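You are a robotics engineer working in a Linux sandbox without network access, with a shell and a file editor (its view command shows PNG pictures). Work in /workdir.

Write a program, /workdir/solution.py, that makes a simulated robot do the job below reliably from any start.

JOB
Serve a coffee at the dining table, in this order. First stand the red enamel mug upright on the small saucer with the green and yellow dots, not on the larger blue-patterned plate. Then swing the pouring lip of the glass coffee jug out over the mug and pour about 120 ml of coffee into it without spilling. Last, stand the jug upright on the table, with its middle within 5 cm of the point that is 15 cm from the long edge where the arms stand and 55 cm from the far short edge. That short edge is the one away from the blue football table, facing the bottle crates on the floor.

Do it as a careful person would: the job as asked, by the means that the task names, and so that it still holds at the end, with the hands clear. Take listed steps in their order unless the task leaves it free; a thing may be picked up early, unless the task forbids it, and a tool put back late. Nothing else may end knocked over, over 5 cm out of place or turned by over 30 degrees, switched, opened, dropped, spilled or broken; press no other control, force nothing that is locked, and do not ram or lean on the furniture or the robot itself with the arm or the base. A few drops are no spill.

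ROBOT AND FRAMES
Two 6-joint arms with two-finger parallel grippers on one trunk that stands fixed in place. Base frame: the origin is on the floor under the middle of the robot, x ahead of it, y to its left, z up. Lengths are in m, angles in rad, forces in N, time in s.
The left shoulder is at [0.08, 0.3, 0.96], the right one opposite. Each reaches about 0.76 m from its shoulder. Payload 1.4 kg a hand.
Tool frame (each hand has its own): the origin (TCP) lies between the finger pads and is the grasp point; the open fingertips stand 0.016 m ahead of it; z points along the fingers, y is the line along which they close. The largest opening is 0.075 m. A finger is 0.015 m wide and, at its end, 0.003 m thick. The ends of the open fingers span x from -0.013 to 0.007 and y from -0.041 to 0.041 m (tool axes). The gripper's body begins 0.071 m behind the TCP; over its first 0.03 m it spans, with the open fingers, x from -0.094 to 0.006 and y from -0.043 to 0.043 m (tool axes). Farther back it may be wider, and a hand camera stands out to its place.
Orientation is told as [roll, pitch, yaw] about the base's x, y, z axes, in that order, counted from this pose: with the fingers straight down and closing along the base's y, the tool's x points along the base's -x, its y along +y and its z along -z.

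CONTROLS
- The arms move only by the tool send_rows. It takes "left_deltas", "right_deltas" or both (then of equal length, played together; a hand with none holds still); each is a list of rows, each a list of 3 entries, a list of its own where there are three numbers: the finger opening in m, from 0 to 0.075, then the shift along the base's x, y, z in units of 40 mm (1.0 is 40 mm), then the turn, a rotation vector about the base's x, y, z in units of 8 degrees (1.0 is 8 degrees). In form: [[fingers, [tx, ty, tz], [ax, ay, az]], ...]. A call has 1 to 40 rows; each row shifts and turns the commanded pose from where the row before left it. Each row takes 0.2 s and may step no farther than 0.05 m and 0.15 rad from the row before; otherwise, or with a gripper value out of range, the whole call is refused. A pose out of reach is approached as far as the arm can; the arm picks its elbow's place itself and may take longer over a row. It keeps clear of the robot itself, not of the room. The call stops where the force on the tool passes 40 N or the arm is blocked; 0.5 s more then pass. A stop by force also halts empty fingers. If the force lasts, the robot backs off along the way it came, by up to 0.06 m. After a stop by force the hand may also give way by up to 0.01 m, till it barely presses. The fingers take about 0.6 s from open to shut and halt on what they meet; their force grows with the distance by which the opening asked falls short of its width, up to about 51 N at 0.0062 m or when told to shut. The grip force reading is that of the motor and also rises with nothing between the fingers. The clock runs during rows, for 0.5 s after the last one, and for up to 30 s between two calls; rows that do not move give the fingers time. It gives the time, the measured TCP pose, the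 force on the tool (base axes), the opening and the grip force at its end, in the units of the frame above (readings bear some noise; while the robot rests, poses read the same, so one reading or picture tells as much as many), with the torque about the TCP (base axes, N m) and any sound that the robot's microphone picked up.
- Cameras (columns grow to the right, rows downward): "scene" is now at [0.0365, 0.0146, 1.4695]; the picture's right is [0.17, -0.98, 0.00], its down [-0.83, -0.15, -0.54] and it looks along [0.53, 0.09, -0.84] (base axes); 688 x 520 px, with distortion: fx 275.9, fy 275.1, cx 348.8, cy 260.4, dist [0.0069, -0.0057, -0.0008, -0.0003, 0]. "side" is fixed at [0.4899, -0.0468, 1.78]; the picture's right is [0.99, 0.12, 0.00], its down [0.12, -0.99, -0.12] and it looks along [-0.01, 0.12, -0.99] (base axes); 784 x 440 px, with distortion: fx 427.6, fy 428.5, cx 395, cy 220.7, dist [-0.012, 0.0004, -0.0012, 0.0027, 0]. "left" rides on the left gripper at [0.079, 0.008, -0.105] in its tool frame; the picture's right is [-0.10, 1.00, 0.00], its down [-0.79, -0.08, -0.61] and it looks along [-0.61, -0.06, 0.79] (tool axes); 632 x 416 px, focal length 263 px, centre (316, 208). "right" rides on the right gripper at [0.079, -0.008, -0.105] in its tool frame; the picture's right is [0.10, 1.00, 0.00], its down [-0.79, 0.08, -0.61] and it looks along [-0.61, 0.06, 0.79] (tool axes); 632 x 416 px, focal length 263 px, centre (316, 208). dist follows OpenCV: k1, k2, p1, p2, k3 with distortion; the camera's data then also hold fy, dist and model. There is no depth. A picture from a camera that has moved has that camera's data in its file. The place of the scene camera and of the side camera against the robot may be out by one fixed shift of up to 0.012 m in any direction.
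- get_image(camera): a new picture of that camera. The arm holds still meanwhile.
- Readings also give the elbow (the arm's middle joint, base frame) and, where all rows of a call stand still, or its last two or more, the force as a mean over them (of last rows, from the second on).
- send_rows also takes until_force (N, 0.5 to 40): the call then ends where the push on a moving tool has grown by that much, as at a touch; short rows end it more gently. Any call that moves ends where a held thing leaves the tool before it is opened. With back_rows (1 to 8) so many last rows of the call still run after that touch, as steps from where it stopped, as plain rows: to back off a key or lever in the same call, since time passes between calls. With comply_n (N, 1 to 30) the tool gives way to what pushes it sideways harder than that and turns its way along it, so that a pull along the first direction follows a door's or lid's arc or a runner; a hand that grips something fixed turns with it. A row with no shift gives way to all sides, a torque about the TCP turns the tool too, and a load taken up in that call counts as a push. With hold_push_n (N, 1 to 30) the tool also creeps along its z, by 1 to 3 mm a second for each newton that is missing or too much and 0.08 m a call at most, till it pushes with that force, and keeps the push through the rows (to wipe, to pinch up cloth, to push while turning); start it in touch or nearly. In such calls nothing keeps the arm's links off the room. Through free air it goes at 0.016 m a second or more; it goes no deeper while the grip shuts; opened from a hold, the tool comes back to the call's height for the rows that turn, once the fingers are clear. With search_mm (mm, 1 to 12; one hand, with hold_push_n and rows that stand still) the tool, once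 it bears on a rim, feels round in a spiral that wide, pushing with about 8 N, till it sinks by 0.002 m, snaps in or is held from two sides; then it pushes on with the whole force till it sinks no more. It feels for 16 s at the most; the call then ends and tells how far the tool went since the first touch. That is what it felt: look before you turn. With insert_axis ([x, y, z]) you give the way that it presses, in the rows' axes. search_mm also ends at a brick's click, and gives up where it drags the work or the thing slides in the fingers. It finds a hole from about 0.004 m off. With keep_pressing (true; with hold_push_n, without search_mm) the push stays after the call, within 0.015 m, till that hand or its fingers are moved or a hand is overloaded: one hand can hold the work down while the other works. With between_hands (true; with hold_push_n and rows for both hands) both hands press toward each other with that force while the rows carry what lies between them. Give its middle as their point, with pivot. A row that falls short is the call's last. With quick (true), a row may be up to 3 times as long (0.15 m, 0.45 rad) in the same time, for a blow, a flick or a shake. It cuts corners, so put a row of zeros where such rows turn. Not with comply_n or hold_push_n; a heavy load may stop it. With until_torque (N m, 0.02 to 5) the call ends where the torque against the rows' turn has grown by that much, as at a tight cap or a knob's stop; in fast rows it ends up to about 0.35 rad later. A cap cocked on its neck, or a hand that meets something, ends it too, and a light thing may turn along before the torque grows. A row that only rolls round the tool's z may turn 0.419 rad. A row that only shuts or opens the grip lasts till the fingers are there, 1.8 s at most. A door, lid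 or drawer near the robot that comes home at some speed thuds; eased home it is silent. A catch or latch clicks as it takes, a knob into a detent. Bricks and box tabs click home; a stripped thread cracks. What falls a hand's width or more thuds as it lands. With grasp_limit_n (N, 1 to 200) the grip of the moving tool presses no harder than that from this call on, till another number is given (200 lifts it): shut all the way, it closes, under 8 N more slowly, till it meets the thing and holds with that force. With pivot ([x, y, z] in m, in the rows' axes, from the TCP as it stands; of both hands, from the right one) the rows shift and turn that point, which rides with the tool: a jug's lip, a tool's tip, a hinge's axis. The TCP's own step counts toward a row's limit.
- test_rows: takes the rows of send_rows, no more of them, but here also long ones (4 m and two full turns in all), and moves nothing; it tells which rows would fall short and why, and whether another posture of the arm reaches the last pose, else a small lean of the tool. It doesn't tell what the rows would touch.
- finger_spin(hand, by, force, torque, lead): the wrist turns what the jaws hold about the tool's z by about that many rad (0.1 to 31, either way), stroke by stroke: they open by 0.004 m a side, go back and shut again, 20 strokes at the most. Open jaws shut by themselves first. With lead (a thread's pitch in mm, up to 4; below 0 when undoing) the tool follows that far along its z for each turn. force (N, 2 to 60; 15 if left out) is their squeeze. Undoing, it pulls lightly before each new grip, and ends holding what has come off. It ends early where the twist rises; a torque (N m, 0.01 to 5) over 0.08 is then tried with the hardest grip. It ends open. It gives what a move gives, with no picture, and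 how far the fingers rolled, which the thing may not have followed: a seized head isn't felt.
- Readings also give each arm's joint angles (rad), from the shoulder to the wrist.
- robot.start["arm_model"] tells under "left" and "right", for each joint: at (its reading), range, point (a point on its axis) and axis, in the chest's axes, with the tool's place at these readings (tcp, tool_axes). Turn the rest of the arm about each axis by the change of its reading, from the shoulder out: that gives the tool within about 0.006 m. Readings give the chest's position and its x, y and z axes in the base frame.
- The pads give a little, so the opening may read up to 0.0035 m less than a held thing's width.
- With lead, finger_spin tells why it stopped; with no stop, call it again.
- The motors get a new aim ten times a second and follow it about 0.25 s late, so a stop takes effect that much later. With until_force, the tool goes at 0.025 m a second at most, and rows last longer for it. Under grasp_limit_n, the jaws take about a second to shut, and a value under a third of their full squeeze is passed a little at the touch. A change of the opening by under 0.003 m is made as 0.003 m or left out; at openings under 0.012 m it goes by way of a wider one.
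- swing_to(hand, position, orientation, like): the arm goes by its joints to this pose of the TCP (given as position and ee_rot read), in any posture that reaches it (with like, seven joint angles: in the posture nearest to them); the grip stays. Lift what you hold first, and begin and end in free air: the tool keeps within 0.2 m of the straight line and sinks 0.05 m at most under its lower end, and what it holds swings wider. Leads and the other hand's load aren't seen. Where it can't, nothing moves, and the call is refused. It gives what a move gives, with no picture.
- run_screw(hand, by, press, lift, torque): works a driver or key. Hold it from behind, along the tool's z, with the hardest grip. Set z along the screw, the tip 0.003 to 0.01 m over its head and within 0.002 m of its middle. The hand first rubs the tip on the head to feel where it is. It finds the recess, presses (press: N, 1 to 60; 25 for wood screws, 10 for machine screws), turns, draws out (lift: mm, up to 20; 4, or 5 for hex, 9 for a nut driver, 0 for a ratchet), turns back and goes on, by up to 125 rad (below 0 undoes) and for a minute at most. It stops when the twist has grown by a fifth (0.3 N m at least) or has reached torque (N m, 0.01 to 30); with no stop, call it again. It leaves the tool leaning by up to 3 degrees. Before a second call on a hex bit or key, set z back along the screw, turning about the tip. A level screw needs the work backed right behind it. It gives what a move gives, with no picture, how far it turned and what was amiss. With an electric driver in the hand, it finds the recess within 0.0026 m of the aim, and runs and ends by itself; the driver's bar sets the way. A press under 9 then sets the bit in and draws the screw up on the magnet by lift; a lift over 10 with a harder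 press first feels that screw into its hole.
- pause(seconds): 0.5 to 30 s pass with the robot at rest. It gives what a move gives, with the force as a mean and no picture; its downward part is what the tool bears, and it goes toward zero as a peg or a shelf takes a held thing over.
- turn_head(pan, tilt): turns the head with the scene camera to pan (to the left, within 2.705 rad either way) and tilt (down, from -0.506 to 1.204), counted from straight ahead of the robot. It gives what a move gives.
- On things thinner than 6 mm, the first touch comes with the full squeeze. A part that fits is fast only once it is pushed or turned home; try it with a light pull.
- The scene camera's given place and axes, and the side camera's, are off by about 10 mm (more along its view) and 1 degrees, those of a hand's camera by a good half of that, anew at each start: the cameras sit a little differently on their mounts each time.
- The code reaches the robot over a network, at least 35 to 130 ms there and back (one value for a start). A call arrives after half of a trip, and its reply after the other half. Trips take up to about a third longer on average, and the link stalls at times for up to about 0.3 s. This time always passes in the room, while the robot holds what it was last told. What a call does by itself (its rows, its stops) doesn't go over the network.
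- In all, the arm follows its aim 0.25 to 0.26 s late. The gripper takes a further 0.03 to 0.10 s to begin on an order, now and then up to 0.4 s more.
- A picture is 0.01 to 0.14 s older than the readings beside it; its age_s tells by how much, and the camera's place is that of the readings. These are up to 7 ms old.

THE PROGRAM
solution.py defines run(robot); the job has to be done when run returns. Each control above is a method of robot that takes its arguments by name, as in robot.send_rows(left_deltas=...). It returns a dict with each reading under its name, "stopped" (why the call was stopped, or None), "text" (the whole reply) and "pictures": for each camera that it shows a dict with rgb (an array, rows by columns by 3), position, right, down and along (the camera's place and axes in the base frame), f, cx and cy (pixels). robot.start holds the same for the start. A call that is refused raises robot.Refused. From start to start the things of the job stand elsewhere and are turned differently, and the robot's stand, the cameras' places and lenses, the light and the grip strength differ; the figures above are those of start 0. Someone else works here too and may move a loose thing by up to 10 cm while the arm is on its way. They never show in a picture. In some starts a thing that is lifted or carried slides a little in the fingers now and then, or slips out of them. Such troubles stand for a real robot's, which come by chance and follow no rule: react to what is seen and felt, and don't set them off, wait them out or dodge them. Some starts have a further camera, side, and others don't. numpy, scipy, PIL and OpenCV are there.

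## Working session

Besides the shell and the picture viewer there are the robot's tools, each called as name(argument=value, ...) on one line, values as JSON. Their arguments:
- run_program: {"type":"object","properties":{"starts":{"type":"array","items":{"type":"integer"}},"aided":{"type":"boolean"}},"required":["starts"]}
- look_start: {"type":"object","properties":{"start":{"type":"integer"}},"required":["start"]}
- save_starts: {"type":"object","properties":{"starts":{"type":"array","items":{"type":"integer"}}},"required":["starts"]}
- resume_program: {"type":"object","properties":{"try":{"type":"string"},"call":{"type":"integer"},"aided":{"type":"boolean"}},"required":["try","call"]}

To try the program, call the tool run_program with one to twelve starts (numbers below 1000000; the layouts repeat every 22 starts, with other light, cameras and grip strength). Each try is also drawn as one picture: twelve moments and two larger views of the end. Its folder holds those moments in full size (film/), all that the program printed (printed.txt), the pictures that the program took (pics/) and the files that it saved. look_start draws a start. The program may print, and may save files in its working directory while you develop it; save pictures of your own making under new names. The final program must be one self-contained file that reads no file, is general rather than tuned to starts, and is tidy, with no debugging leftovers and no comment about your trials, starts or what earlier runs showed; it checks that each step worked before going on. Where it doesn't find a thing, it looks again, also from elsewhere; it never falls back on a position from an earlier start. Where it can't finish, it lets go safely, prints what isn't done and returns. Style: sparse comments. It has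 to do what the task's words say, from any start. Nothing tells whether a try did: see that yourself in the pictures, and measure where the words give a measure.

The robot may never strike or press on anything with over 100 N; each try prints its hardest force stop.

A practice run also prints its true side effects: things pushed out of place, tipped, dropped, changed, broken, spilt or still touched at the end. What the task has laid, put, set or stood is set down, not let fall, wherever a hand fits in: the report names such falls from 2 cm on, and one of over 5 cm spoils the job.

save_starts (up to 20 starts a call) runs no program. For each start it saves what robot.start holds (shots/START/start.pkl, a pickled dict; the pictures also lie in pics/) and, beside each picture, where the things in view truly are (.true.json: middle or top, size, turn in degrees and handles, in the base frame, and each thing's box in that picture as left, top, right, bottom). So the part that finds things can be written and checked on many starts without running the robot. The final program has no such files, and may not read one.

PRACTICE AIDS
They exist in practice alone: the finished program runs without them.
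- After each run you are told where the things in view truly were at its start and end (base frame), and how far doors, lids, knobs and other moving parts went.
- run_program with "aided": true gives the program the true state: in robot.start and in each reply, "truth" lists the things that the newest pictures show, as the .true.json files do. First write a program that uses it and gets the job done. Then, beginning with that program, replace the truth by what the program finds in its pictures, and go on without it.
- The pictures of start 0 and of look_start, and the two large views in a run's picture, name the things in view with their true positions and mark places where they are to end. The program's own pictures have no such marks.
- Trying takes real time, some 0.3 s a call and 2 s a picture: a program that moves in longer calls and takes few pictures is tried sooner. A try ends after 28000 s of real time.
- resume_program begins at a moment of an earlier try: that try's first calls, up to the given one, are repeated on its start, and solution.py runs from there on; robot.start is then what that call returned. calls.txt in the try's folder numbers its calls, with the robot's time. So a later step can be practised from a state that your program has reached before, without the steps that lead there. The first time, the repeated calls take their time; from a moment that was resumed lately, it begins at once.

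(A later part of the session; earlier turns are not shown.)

resume_program(try="runs/026_start12", call=104, aided=true)

```text
start 12: the program ran to its end; ended at 289 s after 95 calls; force stops 0; side effects: coffee maker jug tipped; spilled 244 ml or g; something was spilt; picture: runs/030_start12/film.png
truly, at the start (base frame, m): enamel mug middle [0.588, 0.334, 0.799], turned -110.0 degrees; painted saucer middle [0.555, 0.06, 0.772], turned -23.0 degrees; coffee jug middle [0.689, -0.202, 0.812], turned -91.0 degrees; dining table top [0.85, -0.15, 0.76], turned 0.0 degrees; four-six domino middle [0.573, -0.525, 0.765], turned 146.0 degrees; six-six domino middle [0.652, -0.514, 0.765], turned -169.0 degrees; blue-rimmed glass middle [0.675, 0.47, 0.818], turned 10.0 degrees; blank-one domino middle [0.578, -0.606, 0.765], turned -111.0 degrees; one-three domino middle [0.66, -0.598, 0.765], turned 95.0 degrees; one-two domino middle [0.586, -0.686, 0.765], turned 72.0 degrees
truly, at the end (base frame, m): enamel mug middle [0.533, 0.05, 0.807], turned -153.0 degrees; painted saucer middle [0.555, 0.06, 0.772], turned -23.0 degrees; coffee jug middle [0.529, -0.47, 0.805], turned -128.0 degrees; dining table top [0.85, -0.15, 0.76], turned 0.0 degrees; four-six domino middle [0.572, -0.528, 0.765], turned 147.0 degrees; blank-one domino middle [0.578, -0.606, 0.765], turned -111.0 degrees
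[35] the jug is not where it was expected
[45] the mug is not to be seen standing on the table
[55] the mug is not to be seen standing on the table
[65] the mug is not to be seen standing on the table
[75] the mug is not to be seen standing on the table
[85] the mug is not to be seen standing on the table
[95] the mug is not to be seen standing on the table
[95] Not done: the coffee is not poured
[95] Not done: the jug is not in its place
[95] END cpu 18 ml [] 13
```

```bash
cd /workdir && ls && wc -l src/*.py && ls runs | tail -30 && cat mk
```

```text
dev
kin.py
mk
old
pics
runs
shots
solution.py
src
start0
summ.py
v
  217 src/a_math.py
  215 src/b_view.py
  261 src/c_things.py
  143 src/d_rig.py
  221 src/e_plan.py
  342 src/f_job.py
 1399 total
017_start1
018_start1
019_start1
020_start1
021_start1
022_start1
023_start19
024_start0
024_start1
024_start11
024_start20
024_start3
024_start4
025_start0
025_start1
025_start4
026_start10
026_start11
026_start12
026_start2
026_start3
026_start5
026_start6
026_start7
026_start8
026_start9
027_start12
028_start12
029_start12
030_start12
cd /workdir; cat src/[a-f]_*.py $@ > solution.py
```

```bash
cd /workdir && cat src/f_job.py
```

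```text
# ---------------------------------------------------------------- the job

WANTED_ML = 120
ML_PER_RAD = 690
JUG_GOAL = np.r_[np.array([0.15, 0.55]) - TABLE_HALF, 0]
JUG_MIDDLE = -0.014 * X


def on_table(pose):
    return upright([*pose.p[:2], TABLE_Z], pose.yaw)


def apart(a, b):
    return norm((a.p - b.p)[..., :2])


def as_seen(route, start, seen):
    """A route from `start`, moved to where a hand sees that start."""
    return Pose(route.p - start.p + seen.p, route.R @ start.R.T @ seen.R)


def parked(arm):
    return as_right(arm.hand, Pose([0.21, -0.47, 0.97], pointing(-0.85, rad(84))))


def see(view, thing, outline, guess, search):
    """The thing near where it is expected, as a hand's camera sees it."""
    fit = fit_near(view, outline, guess, search)
    if fit.quality < (0.36 if search is FIRST_LOOK else 0.3) or norm(fit.pose.up - guess.up) > 0.35:
        raise Trouble(f"the {thing.name} is not where it was expected")
    return fit.pose


class Job:
    def __init__(self, robot):
        self.rig = Rig(robot)
        self.things = self.mug, self.saucer, self.jug = Mug(), Saucer(), Jug()
        self.table = self.room = self.pan = self.onset = None
        self.poured, self.served, self.surveyed = 0.0, False, False
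        self.setbacks = self.strokes = 0

    # ------------------------------------------------------------ looking

    def begin(self):
        """Clear the view, and find each hand's camera on the way."""
        for arm in self.rig.arms:
            if not arm.lens:
                pictures = [self.rig.picture(arm.hand)]
                arm.move(arm.aim + 0.08 * Z)
                pictures.append(self.rig.picture(arm.hand))
                arm.move(parked(arm))
                arm.calibrate([*pictures, self.rig.picture(arm.hand)])
        best = NO_FIT
        for pan in (0, -0.2, 0.2, -0.4, 0.4):
            view = self.rig.look(pan)
            stated = view.pose
            fit = find_table(view)
            if fit.quality > best.quality:
                best, self.pan, mount = fit, pan, stated.inverse @ view.pose
            if best.quality > 0.33:
                break
        if best.quality < 0.2:
            raise Trouble("the table's edges are not to be seen")
        self.table, self.rig.head_mount = best.pose, mount

    def spot(self, view, thing):
        """The thing in a view of the whole table, or None."""
        guesses = [fit.pose for fit in candidates(view, self.table, thing)]
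        guesses += filter(None, [thing.pose, thing is self.saucer and self.mug.pose])
        fit = best_of([fit_near(view, thing.body, on_table(guess), FROM_ABOVE) for guess in guesses])
        return on_table(with_handle(view, thing, fit.pose)) if fit.quality > thing.plain else None

    def survey(self):
        """Park both arms and find everything anew, turning the head where something does not show."""
        if not self.table:
            self.begin()
        for arm in self.rig.arms:
            self.travel(arm, parked(arm))
        whole = self.rig.look(self.pan)
        for thing in self.things:
            for pan in (0, 0.35, -0.35, 0.7, -0.7):
                view = self.rig.look(self.pan + pan) if pan else whole
                pose = self.spot(view, thing)
                if pose:
                    break
            else:
                raise Trouble(f"the {thing.name} is not to be seen standing on the table")
            thing.pose = pose
            if thing is self.jug and self.onset is None:
                self.onset = rad(57.5 - 700 * (coffee_in_jug(view, pose) - 0.044))
        if apart(self.mug.pose, self.saucer.pose) < 0.05:
            self.mug.pose += SEAT
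        self.room = Room(self.rig, self.table, whole, self.things)

    # ------------------------------------------------------------ moving and gripping

    def travel(self, arm, goal, opening=OPEN):
        arm.opening = opening
        if norm(goal.p - arm.aim.p) > 0.001:
            arm.move(*(free_way(self.room, arm, goal) if self.room else [goal]))

    def take(self, arm, thing, grip, opening, widths):
        """Steer the fingers to a grip and shut them. Gives the thing's pose as this arm sees it, and the grip got."""
        self.travel(arm, backed_off(thing.pose @ grip), opening)
        seen = see(arm.look(), thing, thing.outline, thing.pose, FIRST_LOOK)
        if apart(seen, thing.pose) > 0.045 + 0.01 * self.setbacks or abs(wrap(seen.yaw - thing.pose.yaw)) > 0.4:
            raise Trouble(f"the {thing.name} has been moved")
        for distance in (0.045, 0.018, 0):
            arm.settle(backed_off(seen @ grip, distance))
            before, seen = seen, see(arm.look(), thing, thing.outline, seen, NEXT_LOOK)
            if norm((seen @ grip).p - (before @ grip).p) > 0.008 + 0.3 * distance:
                raise Trouble(f"the {thing.name} has shifted")
        arm.grip(0)
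        view = arm.look()
        seen = see(view, thing, thing.outline, seen, NEXT_LOOK)
        held = seen.inverse @ view.hand
        if not widths[0] < arm.width < widths[1] or norm(held.p - grip.p) > 0.012:
            raise Trouble(f"the grip on the {thing.name} is not sound")
        return seen, held

    def carry(self, arm, thing, held, route, land):
        """Take a thing along a route in one call, lifting it first and setting it down if it is to land."""
        commands = [] if arm.load.weight else arm.shift_load(Load(thing.weight, held.inverse(MIDDLE)), 4)
        commands += arm.course([pose @ held for pose in route], 0.08, 0.4, 33 - len(commands))
        arm.send(commands + (arm.shift_load(NO_LOAD, 6) if land else []) + [braced(arm.hand, arm.aim, arm.load)])

    def let_go(self, arm):
        arm.load = NO_LOAD
        if not arm.opening:
            arm.grip(0.036)
        if arm.opening < OPEN:
            arm.move(backed_off(arm.aim, 0.05), backed_off(arm.aim), speed=0.1)
            arm.opening = OPEN

    def shift(self, thing, stroke, onto_saucer=False):
        """Move a thing by its rim."""
        arm = stroke.arm
        seen, held = self.take(arm, thing, stroke.grip, 0.04, (0.002, 0.012))
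        route = as_seen(stroke.route, thing.pose, seen)
        aloft = route + thing.lift * Z
        self.carry(arm, thing, held, [*aloft] + [route[-1]] * (not onto_saucer), not onto_saucer)
        if onto_saucer:
            try:
                self.seat_mug(arm, held, stroke.route[-1] + thing.lift * Z)
            finally:
                if arm.load.weight and arm.width > 0.002:
                    self.carry(arm, thing, held, [*aloft[::-1], route[0]], True)
        self.let_go(arm)

    # ------------------------------------------------------------ the mug

    def seat_mug(self, arm, held, over):
        """Lower the mug into the saucer's well while the other hand's camera sees both."""
        watcher, saucer, self.mug.pose = self.rig.other(arm), self.saucer.pose, over
        hand = arm_balls(arm.hand, arm.pose)
        wanted = np.vstack([saucer(ring(0.09, 0.02, 12)), over(ring(0.05, MUG_TOP))])
        self.travel(watcher, plan_watch(self.room, watcher, saucer(MIDDLE), wanted, hand, hand[1:], rad(32))[0])
        link, search = Pose(), FIRST_LOOK
        for attempt in range(5):
            view, felt = watcher.look(), arm.pose @ held.inverse
            mug = see(view, self.mug, self.mug.body, link @ felt, search)
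            view.cover_balls(mug.place(self.mug.balls))
            saucer = see(view, self.saucer, self.saucer.body, saucer, search)
            link, search = mug @ felt.inverse, NEXT_LOOK
            shift = saucer(SEAT) - mug.p
            if norm(shift[:2]) > 0.12:
                raise Trouble("the saucer has been moved")
            goal = arm.pose.turned(between(mug.up, unit(saucer.up + 0.3 * Z)), felt.p) + shift
            if norm(shift[:2]) < 0.003 + 0.002 * attempt and shift[2] > -0.016:
                arm.nudge(goal + -0.002 * Z)
                arm.send(arm.shift_load(NO_LOAD, 2))
                return
            if norm(shift[:2]) > 0.012:
                arm.nudge(goal + max(0.025, -shift[2]) * Z)
            arm.settle(goal + 0.009 * Z)
        raise Trouble("the mug does not come over the saucer")

    def place_mug(self):
        mug, saucer = self.mug, self.saucer
        if apart(mug.pose, saucer.pose) < 0.018:
            return True
        turns = rad(np.arange(-105, 106, 15))
        crosswise = cos(mug.pose.yaw + turns - self.table.yaw - pi / 2) ** 2
        routes = bowed_routes(self.room, mug, saucer.pose(SEAT), turns, 0.3 * abs(turns) + crosswise, [saucer])
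        stroke = plan_stroke(self.room, mug, *routes)
        if not stroke.whole:
            stroke.route.p[:, 2] = TABLE_Z
        self.shift(mug, stroke, stroke.whole)
        return False

    # ------------------------------------------------------------ the coffee

    def bring_jug(self, stands, costs):
        """One stroke by the rim toward the best of these poses."""
        turns = wrap(stands.yaw - self.jug.pose.yaw)
        turns, i = np.r_[turns, turns - 2 * pi * np.sign(turns)], np.tile(np.arange(len(turns)), 2)
        costs = costs[i] + 0.9 * abs(turns) + 7 * apart(stands, self.jug.pose)[i]
        best = np.argsort(costs)[:150]
        routes = bowed_routes(self.room, self.jug, stands.p[i[best]], turns[best], costs[best])
        self.shift(self.jug, plan_stroke(self.room, self.jug, *routes))

    def serve(self):
        if self.served:
            return True
        if not self.place_mug():
            return False
        room, jug, rim = self.room, self.jug, self.mug.pose(MUG_TOP * Z)
        _, arm, grip, azimuth = plan = plan_pour(room, jug, rim)
        ready = pouring(rim, azimuth, READY_TILT)
        route, cost = plan_carry(room, arm, jug, grip, jug.pose, ready)
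        if cost + stand_costs(room, arm, jug, grip, jug.pose) > 4 + 2 * self.strokes:
            stands, costs = free_stands(room, jug, jug.pose.p)
            self.strokes += 1
            costs += 2 * stand_costs(room, arm, jug, grip, stands) + 0.7 * abs(wrap(stands.yaw - azimuth))
            self.bring_jug(stands, costs)
            return False
        seen, held = self.take(arm, jug, grip, 0.03, (0.012, 0.0195))
        stand, offset = jug.pose, seen.p - jug.pose.p
        try:
            self.carry(arm, jug, held, as_seen(route, stand, seen), False)
            jug.pose = ready
            self.pour(plan, held)
        finally:
            if arm.width > 0.005:
                self.put_jug(plan, held, offset)
        return False

    def in_hand(self, arm, held):
        """The grip on the jug as it is now."""
        view = arm.look()
        fit = fit_near(view, self.jug.outline, view.hand @ held.inverse, NEXT_LOOK)
        return fit.pose.inverse @ view.hand if fit.quality > 0.35 else held

    def pour(self, plan, held):
        """Pour in doses; between them the other hand's camera reads the mug and steers the lip."""
        _, arm, grip, azimuth = plan
        watcher, mug = self.rig.other(arm), self.mug.pose
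        self.travel(watcher, watch_pour(self.room, arm, self.jug, mug(MUG_TOP * Z), grip, azimuth)[0])
        held = self.in_hand(arm, held)
        link, search, attempt, dosed = Pose(), FIRST_LOOK, 0, False
        while attempt < 7 and self.onset < rad(80):
            view, felt = watcher.look(), arm.pose @ held.inverse
            mug = see(view, self.mug, self.mug.body, mug, search)
            self.poured = coffee_in_mug(view, mug)
            if self.poured > WANTED_ML - 9:
                self.served = True
                return
            view.pose = view.pose.turned(between(mug.up, Z), mug.p)
            jug = see(view, self.jug, self.jug.body, link @ felt, search)
            link, search = jug @ felt.inverse, NEXT_LOOK
            # Friction blurs the tilt once the jug has tipped back, so later doses count on from the first.
            if not dosed:
                tilt = jug.tilt
            rest = max(tilt, self.onset - rad(12))
            miss = pouring(mug.p + MUG_TOP * Z, azimuth, rest)(JUG_LIP) - lowest_of_rim(jug)
            if rest - tilt < rad(3) and norm(miss) < 0.005 + 0.001 * attempt:
                self.dose(arm, held, azimuth, tilt, min(WANTED_ML - self.poured, 70))
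                attempt, dosed = 0, True
            else:
                aim = arm.aim.turned(turn(level(azimuth + pi / 2), rest - tilt), (arm.aim @ held.inverse)(JUG_LIP))
                arm.move(aim + miss * (1 if attempt == 0 else 0.75), speed=0.05, spin=0.2)
                tilt, attempt = rest, attempt + 1
        raise Trouble("the lip does not come over the mug" if attempt else "no more coffee comes")

    def dose(self, arm, held, azimuth, rest, amount):
        """Tip briskly past the onset, since a trickle would run down the glass; pour on evenly; tip back."""
        start = self.onset + rad(4.5)
        peak = start + amount / ML_PER_RAD
        rows = np.cumsum([0, 3, 1 + int(amount / 8), 3, 2])
        tilts = np.interp(np.arange(rows[-1]) + 1, rows, [rest, start, peak, rest, rest])
        lip = (arm.aim @ held.inverse)(JUG_LIP)
        drop = pouring(lip, azimuth, tilts)(JUG_LIP) - pouring(lip, azimuth, rest)(JUG_LIP)
        arm.send(braced(arm.hand, arm.aim.turned(turn(level(azimuth + pi / 2), tilts - rest), lip) + drop, arm.load))
        self.onset += amount / ML_PER_RAD

    def put_jug(self, plan, held, offset):
        """Stand the jug on its goal, or as near to it as this hand can."""
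        _, arm, grip, azimuth = plan
        room, jug, watcher = self.room, self.jug, self.rig.other(arm)
        held = self.in_hand(arm, held)
        arm.move(arm.aim + 0.02 * Z, (jug.pose + offset) @ held, speed=0.06, spin=0.3)
        self.travel(watcher, parked(watcher))
        goal = self.table(JUG_GOAL)
        stands, costs = free_stands(room, jug, goal)
        off, stands = norm(stands.p - goal), stands @ Pose(-JUG_MIDDLE)
        costs += stand_costs(room, arm, jug, held, stands) + 0.5 * abs(wrap(stands.yaw - azimuth))
        costs += 3 * (off > 0.001) + 10 * off
        best = np.argsort(costs)[:8]
        routes, extra = zip(*(plan_carry(room, arm, jug, held, stands[i], jug.pose) for i in best))
        i = np.argmin(costs[best] + extra)
        jug.pose = stands[best[i]]
        arm.load = arm.load._replace(weight=arm.load.weight - 0.0098 * self.poured)
        self.carry(arm, jug, held, [*(routes[i] + offset)[::-1], jug.pose + offset + 0.008 * Z, jug.pose + offset], True)
        self.let_go(arm)

    def place_jug(self):
        if not self.place_mug():
            return False
        goal = self.table(JUG_GOAL)
        if norm(self.jug.pose(JUG_MIDDLE) - goal) < 0.018:
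            return True
        yaws = self.jug.pose.yaw + rad(np.arange(-60, 61, 10))
        self.bring_jug(upright(goal, yaws) @ Pose(-JUG_MIDDLE), 0 * yaws)
        return False

    # ------------------------------------------------------------ the whole

    def recover(self):
        self.setbacks += 1
        for arm in self.rig.arms:
            arm.failures.append(arm.aim.up)
            try:
                self.let_go(arm)
            except Trouble as trouble:
                print(trouble)

    def see_through(self, work):
        """Look and act until the step is seen to be done."""
        self.setbacks = self.strokes = 0
        for _ in range(14):
            try:
                if not self.surveyed:
                    self.survey()
                self.surveyed = False
                self.surveyed = work()
            except Trouble as trouble:
                print(trouble)
                self.recover()
            if self.surveyed or self.setbacks > 6:
                break
        return self.surveyed


def run(robot):
    job = Job(robot)
    steps = [(job.place_mug, "the mug is not on the saucer"), (job.serve, "the coffee is not poured"),
             (job.place_jug, "the jug is not in its place")]
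    while steps and job.see_through(steps[0][0]):
        steps.pop(0)
    for _, undone in steps:
        print("Not done:", undone)
```

```bash
cd /workdir && cat src/a_math.py src/d_rig.py
```

```text
"""Serve a coffee: mug onto the saucer, 120 ml into the mug, jug to its place.

The arms' readings are degrees off, so every grasp is steered by outlines of the things,
fitted in the hand cameras. The amount is read from the coffee's level in the mug.
"""
from collections import namedtuple

import cv2
import numpy as np
from numpy import cos, pi, radians as rad, sin
from scipy.ndimage import binary_opening, distance_transform_edt, map_coordinates
from scipy.spatial.transform import Rotation

X, Y, Z = np.eye(3)
SIDE = {"left": 1, "right": -1}
OPEN = 0.075


class Trouble(Exception):
    """A step that cannot be finished."""


# ---------------------------------------------------------------- geometry

def dot(a, b):
    return np.einsum("...i,...i->...", a, b)


def norm(v):
    return np.sqrt(dot(v, v))


def unit(v):
    return np.asarray(v, float) / np.maximum(norm(v), 1e-12)[..., None]


def along(axis, amount):
    return np.asarray(amount, float)[..., None] * axis


def turn(axis, angle=1.0):
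    vector = along(np.asarray(axis), angle)
    return Rotation.from_rotvec(vector.reshape(-1, 3)).as_matrix().reshape(vector.shape + (3,))


def turn_vector(matrix):
    return Rotation.from_matrix(np.array(matrix)).as_rotvec()


def wrap(angle):
    return (angle + pi) % (2 * pi) - pi


def heading(v):
    return np.arctan2(v[..., 1], v[..., 0])


def level(angle):
    return along(X, cos(angle)) + along(Y, sin(angle))


def between(a, b):
    """The shortest turn that takes direction a to direction b."""
    axis = np.cross(a, b)
    return turn(unit(axis), np.arctan2(norm(axis), a @ b))


def soft(value, low, high):
    return np.clip((value - low) / (high - low), 0, 1)


def combinations(*choices):
    return [grid.ravel() for grid in np.meshgrid(*choices, indexing="ij")]


class Pose:
    """A place with axes, or an array of them."""

    def __init__(self, p=(0, 0, 0), R=np.eye(3)):
        shape = np.broadcast_shapes(np.shape(p)[:-1], R.shape[:-2])
        self.p, self.R = np.zeros(shape + (3,)) + p, np.broadcast_to(R, shape + (3, 3))

    def __call__(self, points):
        return np.einsum("...ij,...j->...i", self.R, points) + self.p

    def __matmul__(self, other):
        return Pose(self(other.p), self.R @ other.R)

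    def __add__(self, shift):
        return Pose(self.p + shift, self.R)

    def __getitem__(self, index):
        return Pose(self.p[index], self.R[index])

    @property
    def inverse(self):
        return Pose(R=self.R.swapaxes(-1, -2)) @ Pose(-self.p)

    @property
    def up(self):
        return self.R[..., 2]

    @property
    def yaw(self):
        return heading(self.R[..., 0])

    @property
    def tilt(self):
        return np.arccos(np.clip(self.up[..., 2], -1, 1))

    def turned(self, matrix, about):
        return Pose(about, matrix) @ Pose(self.p - about, self.R)

    def back(self, distance):
        return self + along(self.up, -distance)

    def place(self, balls):
        """Balls (x, y, z, radius) that ride with the pose."""
        centres = balls[:, :3] @ self.R.swapaxes(-1, -2) + self.p[..., None, :]
        return np.concatenate([centres, np.broadcast_to(balls[:, 3:], centres.shape[:-1] + (1,))], -1)


def upright(p, yaw=0.0):
    return Pose(p, turn(Z, yaw))


def gap(these, those):
    """The least distance between two sets of balls."""
    apart = norm(these[..., :, None, :3] - those[..., None, :, :3])
    return (apart - these[..., :, None, 3] - those[..., None, :, 3]).min((-1, -2))


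# ---------------------------------------------------------------- the arms' reach, bulk and sag

FINGERS_DOWN = np.diag([-1.0, 1.0, -1.0])
JOINT_LOW = np.array([-2.58, -1.53, 0.04, -1.53, 0.04, -2.05])
JOINT_HIGH = np.array([3.01, 2.05, 3.05, 1.53, 3.10, 2.05])
STIFFNESS = np.array([80, 80, 80, 13, 13, 13])
SHOULDER = np.array([0.06, -0.3, 0.96])
UPPER_ARM, FOREARM, WRIST = 0.264, 0.2522, 0.074
HAND = np.array([0.044, 0, 0.1663])
HAND_BALLS = np.array([[0, 0, 0, 0.02], [-0.02, 0, -0.04, 0.035], [-0.044, 0, -0.085, 0.06],
                       [-0.044, 0, -0.13, 0.045], [0.04, 0, -0.11, 0.03], [0.079, 0, -0.105, 0.03]])
# Place along the links (0 shoulder, 1 elbow, 2 and 3 wrist joints) and radius.
ARM_BALLS = np.array([[3, 0.05], [2, 0.05], [1.67, 0.045], [1.33, 0.055], [1, 0.07], [0.65, 0.055], [0.3, 0.055]])

Load = namedtuple("Load", "weight middle")
NO_LOAD = Load(0.0, 0 * Z)


def pointing(yaw, dip, roll=0.0):
    """Tool axes with the fingers along a heading and dipped below the level."""
    return turn(Z, yaw) @ turn(Y, dip - pi / 2) @ FINGERS_DOWN @ turn(Z, roll)


def bearing(hand, p):
    return heading(p - SHOULDER * [1, -SIDE[hand], 1])


def as_right(hand, pose):
    """Mirrors a pose of the left arm into one of the right arm, and back."""
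    mirror = np.array([1.0, -SIDE[hand], 1.0])
    return Pose(pose.p * mirror, pose.R * np.outer(mirror, mirror))


def joints_for(hand, pose):
    """The joint angles at a tool pose, and how much farther the arm could stretch."""
    pose = as_right(hand, pose)
    wrist = pose(-HAND) - SHOULDER
    swing = heading(wrist)
    out, across = level(swing), level(swing + pi / 2)
    pitch = np.arctan2(dot(pose.up, out), pose.up[..., 2]) % (2 * pi)
    bend = -np.arcsin(np.clip(dot(pose.up, across), -1, 1))
    hinge = along(out, cos(pitch)) - along(Z, sin(pitch))
    roll = np.arctan2(-dot(pose.R[..., 1], hinge), dot(pose.R[..., 0], hinge))
    r, h = dot(wrist, out) - 0.02 - WRIST * sin(pitch), wrist[..., 2] - WRIST * cos(pitch)
    span = np.hypot(r, h)
    elbow = np.arccos(np.clip((span ** 2 - UPPER_ARM ** 2 - FOREARM ** 2) / (2 * UPPER_ARM * FOREARM), -1, 1))
    lift = np.arctan2(r, h) - np.arctan2(FOREARM * sin(elbow), UPPER_ARM + FOREARM * cos(elbow))
    angles = [swing, lift, elbow + 0.24, pitch - lift - elbow - 0.24, bend + pi / 2, roll]
    return np.stack(angles, -1), UPPER_ARM + FOREARM - span


def chain(hand, angles):
    """The tool's pose at these joint angles, with a point and the axis of each joint."""
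    swing, lift, elbow, wrist, bend, roll = np.moveaxis(angles, -1, 0)
    out, across = level(swing), level(swing + pi / 2)
    points = [SHOULDER + 0 * out, SHOULDER + 0.02 * out]
    for length, pitch in ((UPPER_ARM, lift), (FOREARM, lift + elbow - 0.24), (WRIST, lift + elbow + wrist)):
        points.append(points[-1] + length * (along(out, sin(pitch)) + along(Z, cos(pitch))))
    flange = turn(Z, swing) @ turn(Y, pitch)
    tool = Pose(points[-1], flange @ turn(X, bend - pi / 2) @ turn(Z, roll)) @ Pose(HAND)
    axes, mirror = [Z + 0 * out, across, across, across, flange[..., 0], tool.up], [1, -SIDE[hand], 1]
    return as_right(hand, tool), np.stack(points + points[-1:], -2) * mirror, np.stack(axes, -2) * mirror


def arm_balls(hand, pose):
    points = chain(hand, joints_for(hand, pose)[0])[1][..., 1:5, :]
    centres = (1 - abs(ARM_BALLS[:, :1] - np.arange(4))).clip(0) @ points
    radii = np.broadcast_to(ARM_BALLS[:, 1:], centres.shape[:-1] + (1,))
    return np.concatenate([pose.place(HAND_BALLS), np.concatenate([centres, radii], -1)], -2)


def braced(hand, pose, load):
    """The pose to command so that the soft joints come to rest at `pose` under a load."""
    if not load.weight:
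        return pose
    angles = joints_for(hand, pose)[0]
    tool, points, axes = chain(hand, angles)
    levers = np.cross(axes, tool(load.middle)[..., None, :] - points)[..., 2]
    return chain(hand, angles - SIDE[hand] * load.weight * levers / STIFFNESS)[0] @ tool.inverse @ pose


def slack(hand, pose):
    """How far the arm stays from its joint limits and its full stretch; below 0 is out of reach."""
    angles, spare = joints_for(hand, pose)
    return np.minimum(np.minimum(angles - JOINT_LOW, JOINT_HIGH - angles).min(-1), 6 * spare)

# ---------------------------------------------------------------- the robot

def step(a, b):
    return b.p - a.p, turn_vector(b.R @ a.R.T)


def stepped(pose, shift, twist):
    return Pose(pose.p + shift, turn(twist) @ pose.R)


def eased(knots, speed, spin, most):
    """Poses 0.2 s apart along straight legs, easing in and out; speed in m/s, spin in rad/s."""
    legs = [step(a, b) for a, b in zip(knots, knots[1:])]
    times = np.cumsum([0] + [max(norm(shift) / speed, norm(twist) / spin, 1e-3) for shift, twist in legs])
    ramp = min(3, int(times[-1] / 0.4))
    count = min(int(np.ceil(times[-1] / 0.2)) + ramp, most)
    pace = np.minimum(np.minimum(np.arange(1, count + 1), np.arange(count, 0, -1)), ramp + 1)
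    path = []
    for t in times[-1] * np.cumsum(pace) / pace.sum():
        i = min(np.searchsorted(times, t), len(legs)) - 1
        part = (t - times[i]) / (times[i + 1] - times[i])
        path.append(stepped(knots[i], part * legs[i][0], part * legs[i][1]))
    return path


class Arm:
    """One arm. It keeps track of the commanded pose, which leads the measured one under a load."""

    def __init__(self, rig, hand):
        self.rig, self.hand = rig, hand
        self.opening, self.load = OPEN, NO_LOAD
        self.command = self.aim = self.pose
        self.mount, self.lens, self.failures = camera_mount(hand), None, []

    @property
    def pose(self):
        rolled = Rotation.from_euler("xyz", self.rig.state[self.hand + "_ee_rot"]).as_matrix()
        return Pose(self.rig.state[self.hand + "_position"], rolled @ FINGERS_DOWN)

    @property
    def width(self):
        return self.rig.state[self.hand + "_width"]

    def trust(self, poses):
        """Less than 1 where the fingers would point as they did when something went wrong."""
        return np.prod([1 - 0.5 * soft(norm(poses.up - way), 0.5, 0.1) for way in self.failures], 0)

    def send(self, commands):
        """Play commanded poses, one a row."""
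        rows = []
        for command in commands:
            shift, twist = step(self.command, command)
            parts = int(max(norm(shift) / 0.049, norm(twist) / 0.148)) + 1
            rows += [[self.opening, (shift / parts / 0.04).tolist(), (twist / parts / rad(8)).tolist()]] * parts
            self.command = command
        for i in range(0, len(rows), 40):
            reply = self.rig.call("send_rows", **{self.hand + "_deltas": rows[i:i + 40]})
            if reply["stopped"]:
                self.command = self.aim = self.pose
                raise Trouble(f"the {self.hand} arm stopped: {reply['stopped']}")
            if any("out of reach" in key for key in reply):
                self.aim = self.pose
                self.command = braced(self.hand, self.aim, self.load)
                return

    def course(self, poses, speed, spin, most=80):
        path = eased([self.aim, *poses], speed, spin, most)
        self.aim = path[-1]
        return [braced(self.hand, pose, self.load) for pose in path]

    def shift_load(self, load, rows):
        """Commands that take a load up, or hand it over to the table, without moving the tool."""
        middle = (load if load.weight else self.load).middle
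        weights, self.load = np.linspace(self.load.weight, load.weight, rows + 1)[1:], load
        return [braced(self.hand, self.aim, Load(weight, middle)) for weight in weights]

    def move(self, *poses, speed=0.22, spin=0.7):
        commands = self.course(poses, speed, spin)
        self.send(commands + commands[-1:])

    def nudge(self, pose):
        """Move by what the measured pose lacks of `pose`."""
        self.move(stepped(self.aim, *step(self.pose, pose)), speed=0.05, spin=0.25)

    def settle(self, pose, within=0.0015):
        """Work off what friction leaves of a move."""
        for _ in range(3):
            shift, twist = step(self.pose, pose)
            if norm(shift) > within or norm(twist) > 8 * within:
                self.nudge(pose)

    def grip(self, opening):
        self.opening = opening
        self.send([self.command] * 4)

    def calibrate(self, pictures):
        """Find the camera on the hand, and what it can see past the open fingers."""
        fit = fit_mount(self.hand, pictures)
        if fit.quality > 0.3:
            self.mount = fit.pose
        self.lens = View(pictures[-1])
        self.lens.pose = self.mount
        for solid in hand_solids(OPEN):
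            self.lens.cover(solid)

    def look(self):
        view = View(self.rig.picture(self.hand))
        view.hand = view.pose @ camera_mount(self.hand).inverse
        view.pose = view.hand @ self.mount
        for solid in hand_solids(self.width):
            view.cover(view.hand(solid))
        return view


class Rig:
    def __init__(self, robot):
        self.robot, self.state = robot, dict(robot.start)
        self.arms = [Arm(self, hand) for hand in SIDE]
        self.head_mount = Pose()

    def other(self, arm):
        return self.arms[arm is self.arms[0]]

    def call(self, control, **arguments):
        try:
            reply = getattr(self.robot, control)(**arguments)
        except self.robot.Refused as refusal:
            raise Trouble(f"{control} was refused: {refusal}") from refusal
        self.state.update(reply)
        return reply

    def picture(self, camera):
        return self.robot.get_image(camera=camera)["pictures"][camera]

    def look(self, pan, tilt=0.85):
        if norm(np.subtract(self.state["head pan, tilt"], [pan, tilt])) > 0.02:
            self.call("turn_head", pan=float(pan), tilt=tilt)
        view = View(self.picture("scene"))
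        view.pose = view.pose @ self.head_mount
        for arm in self.arms:
            view.cover_balls(arm_balls(arm.hand, arm.pose) + [0, 0, 0, 0.015])
        return view
```

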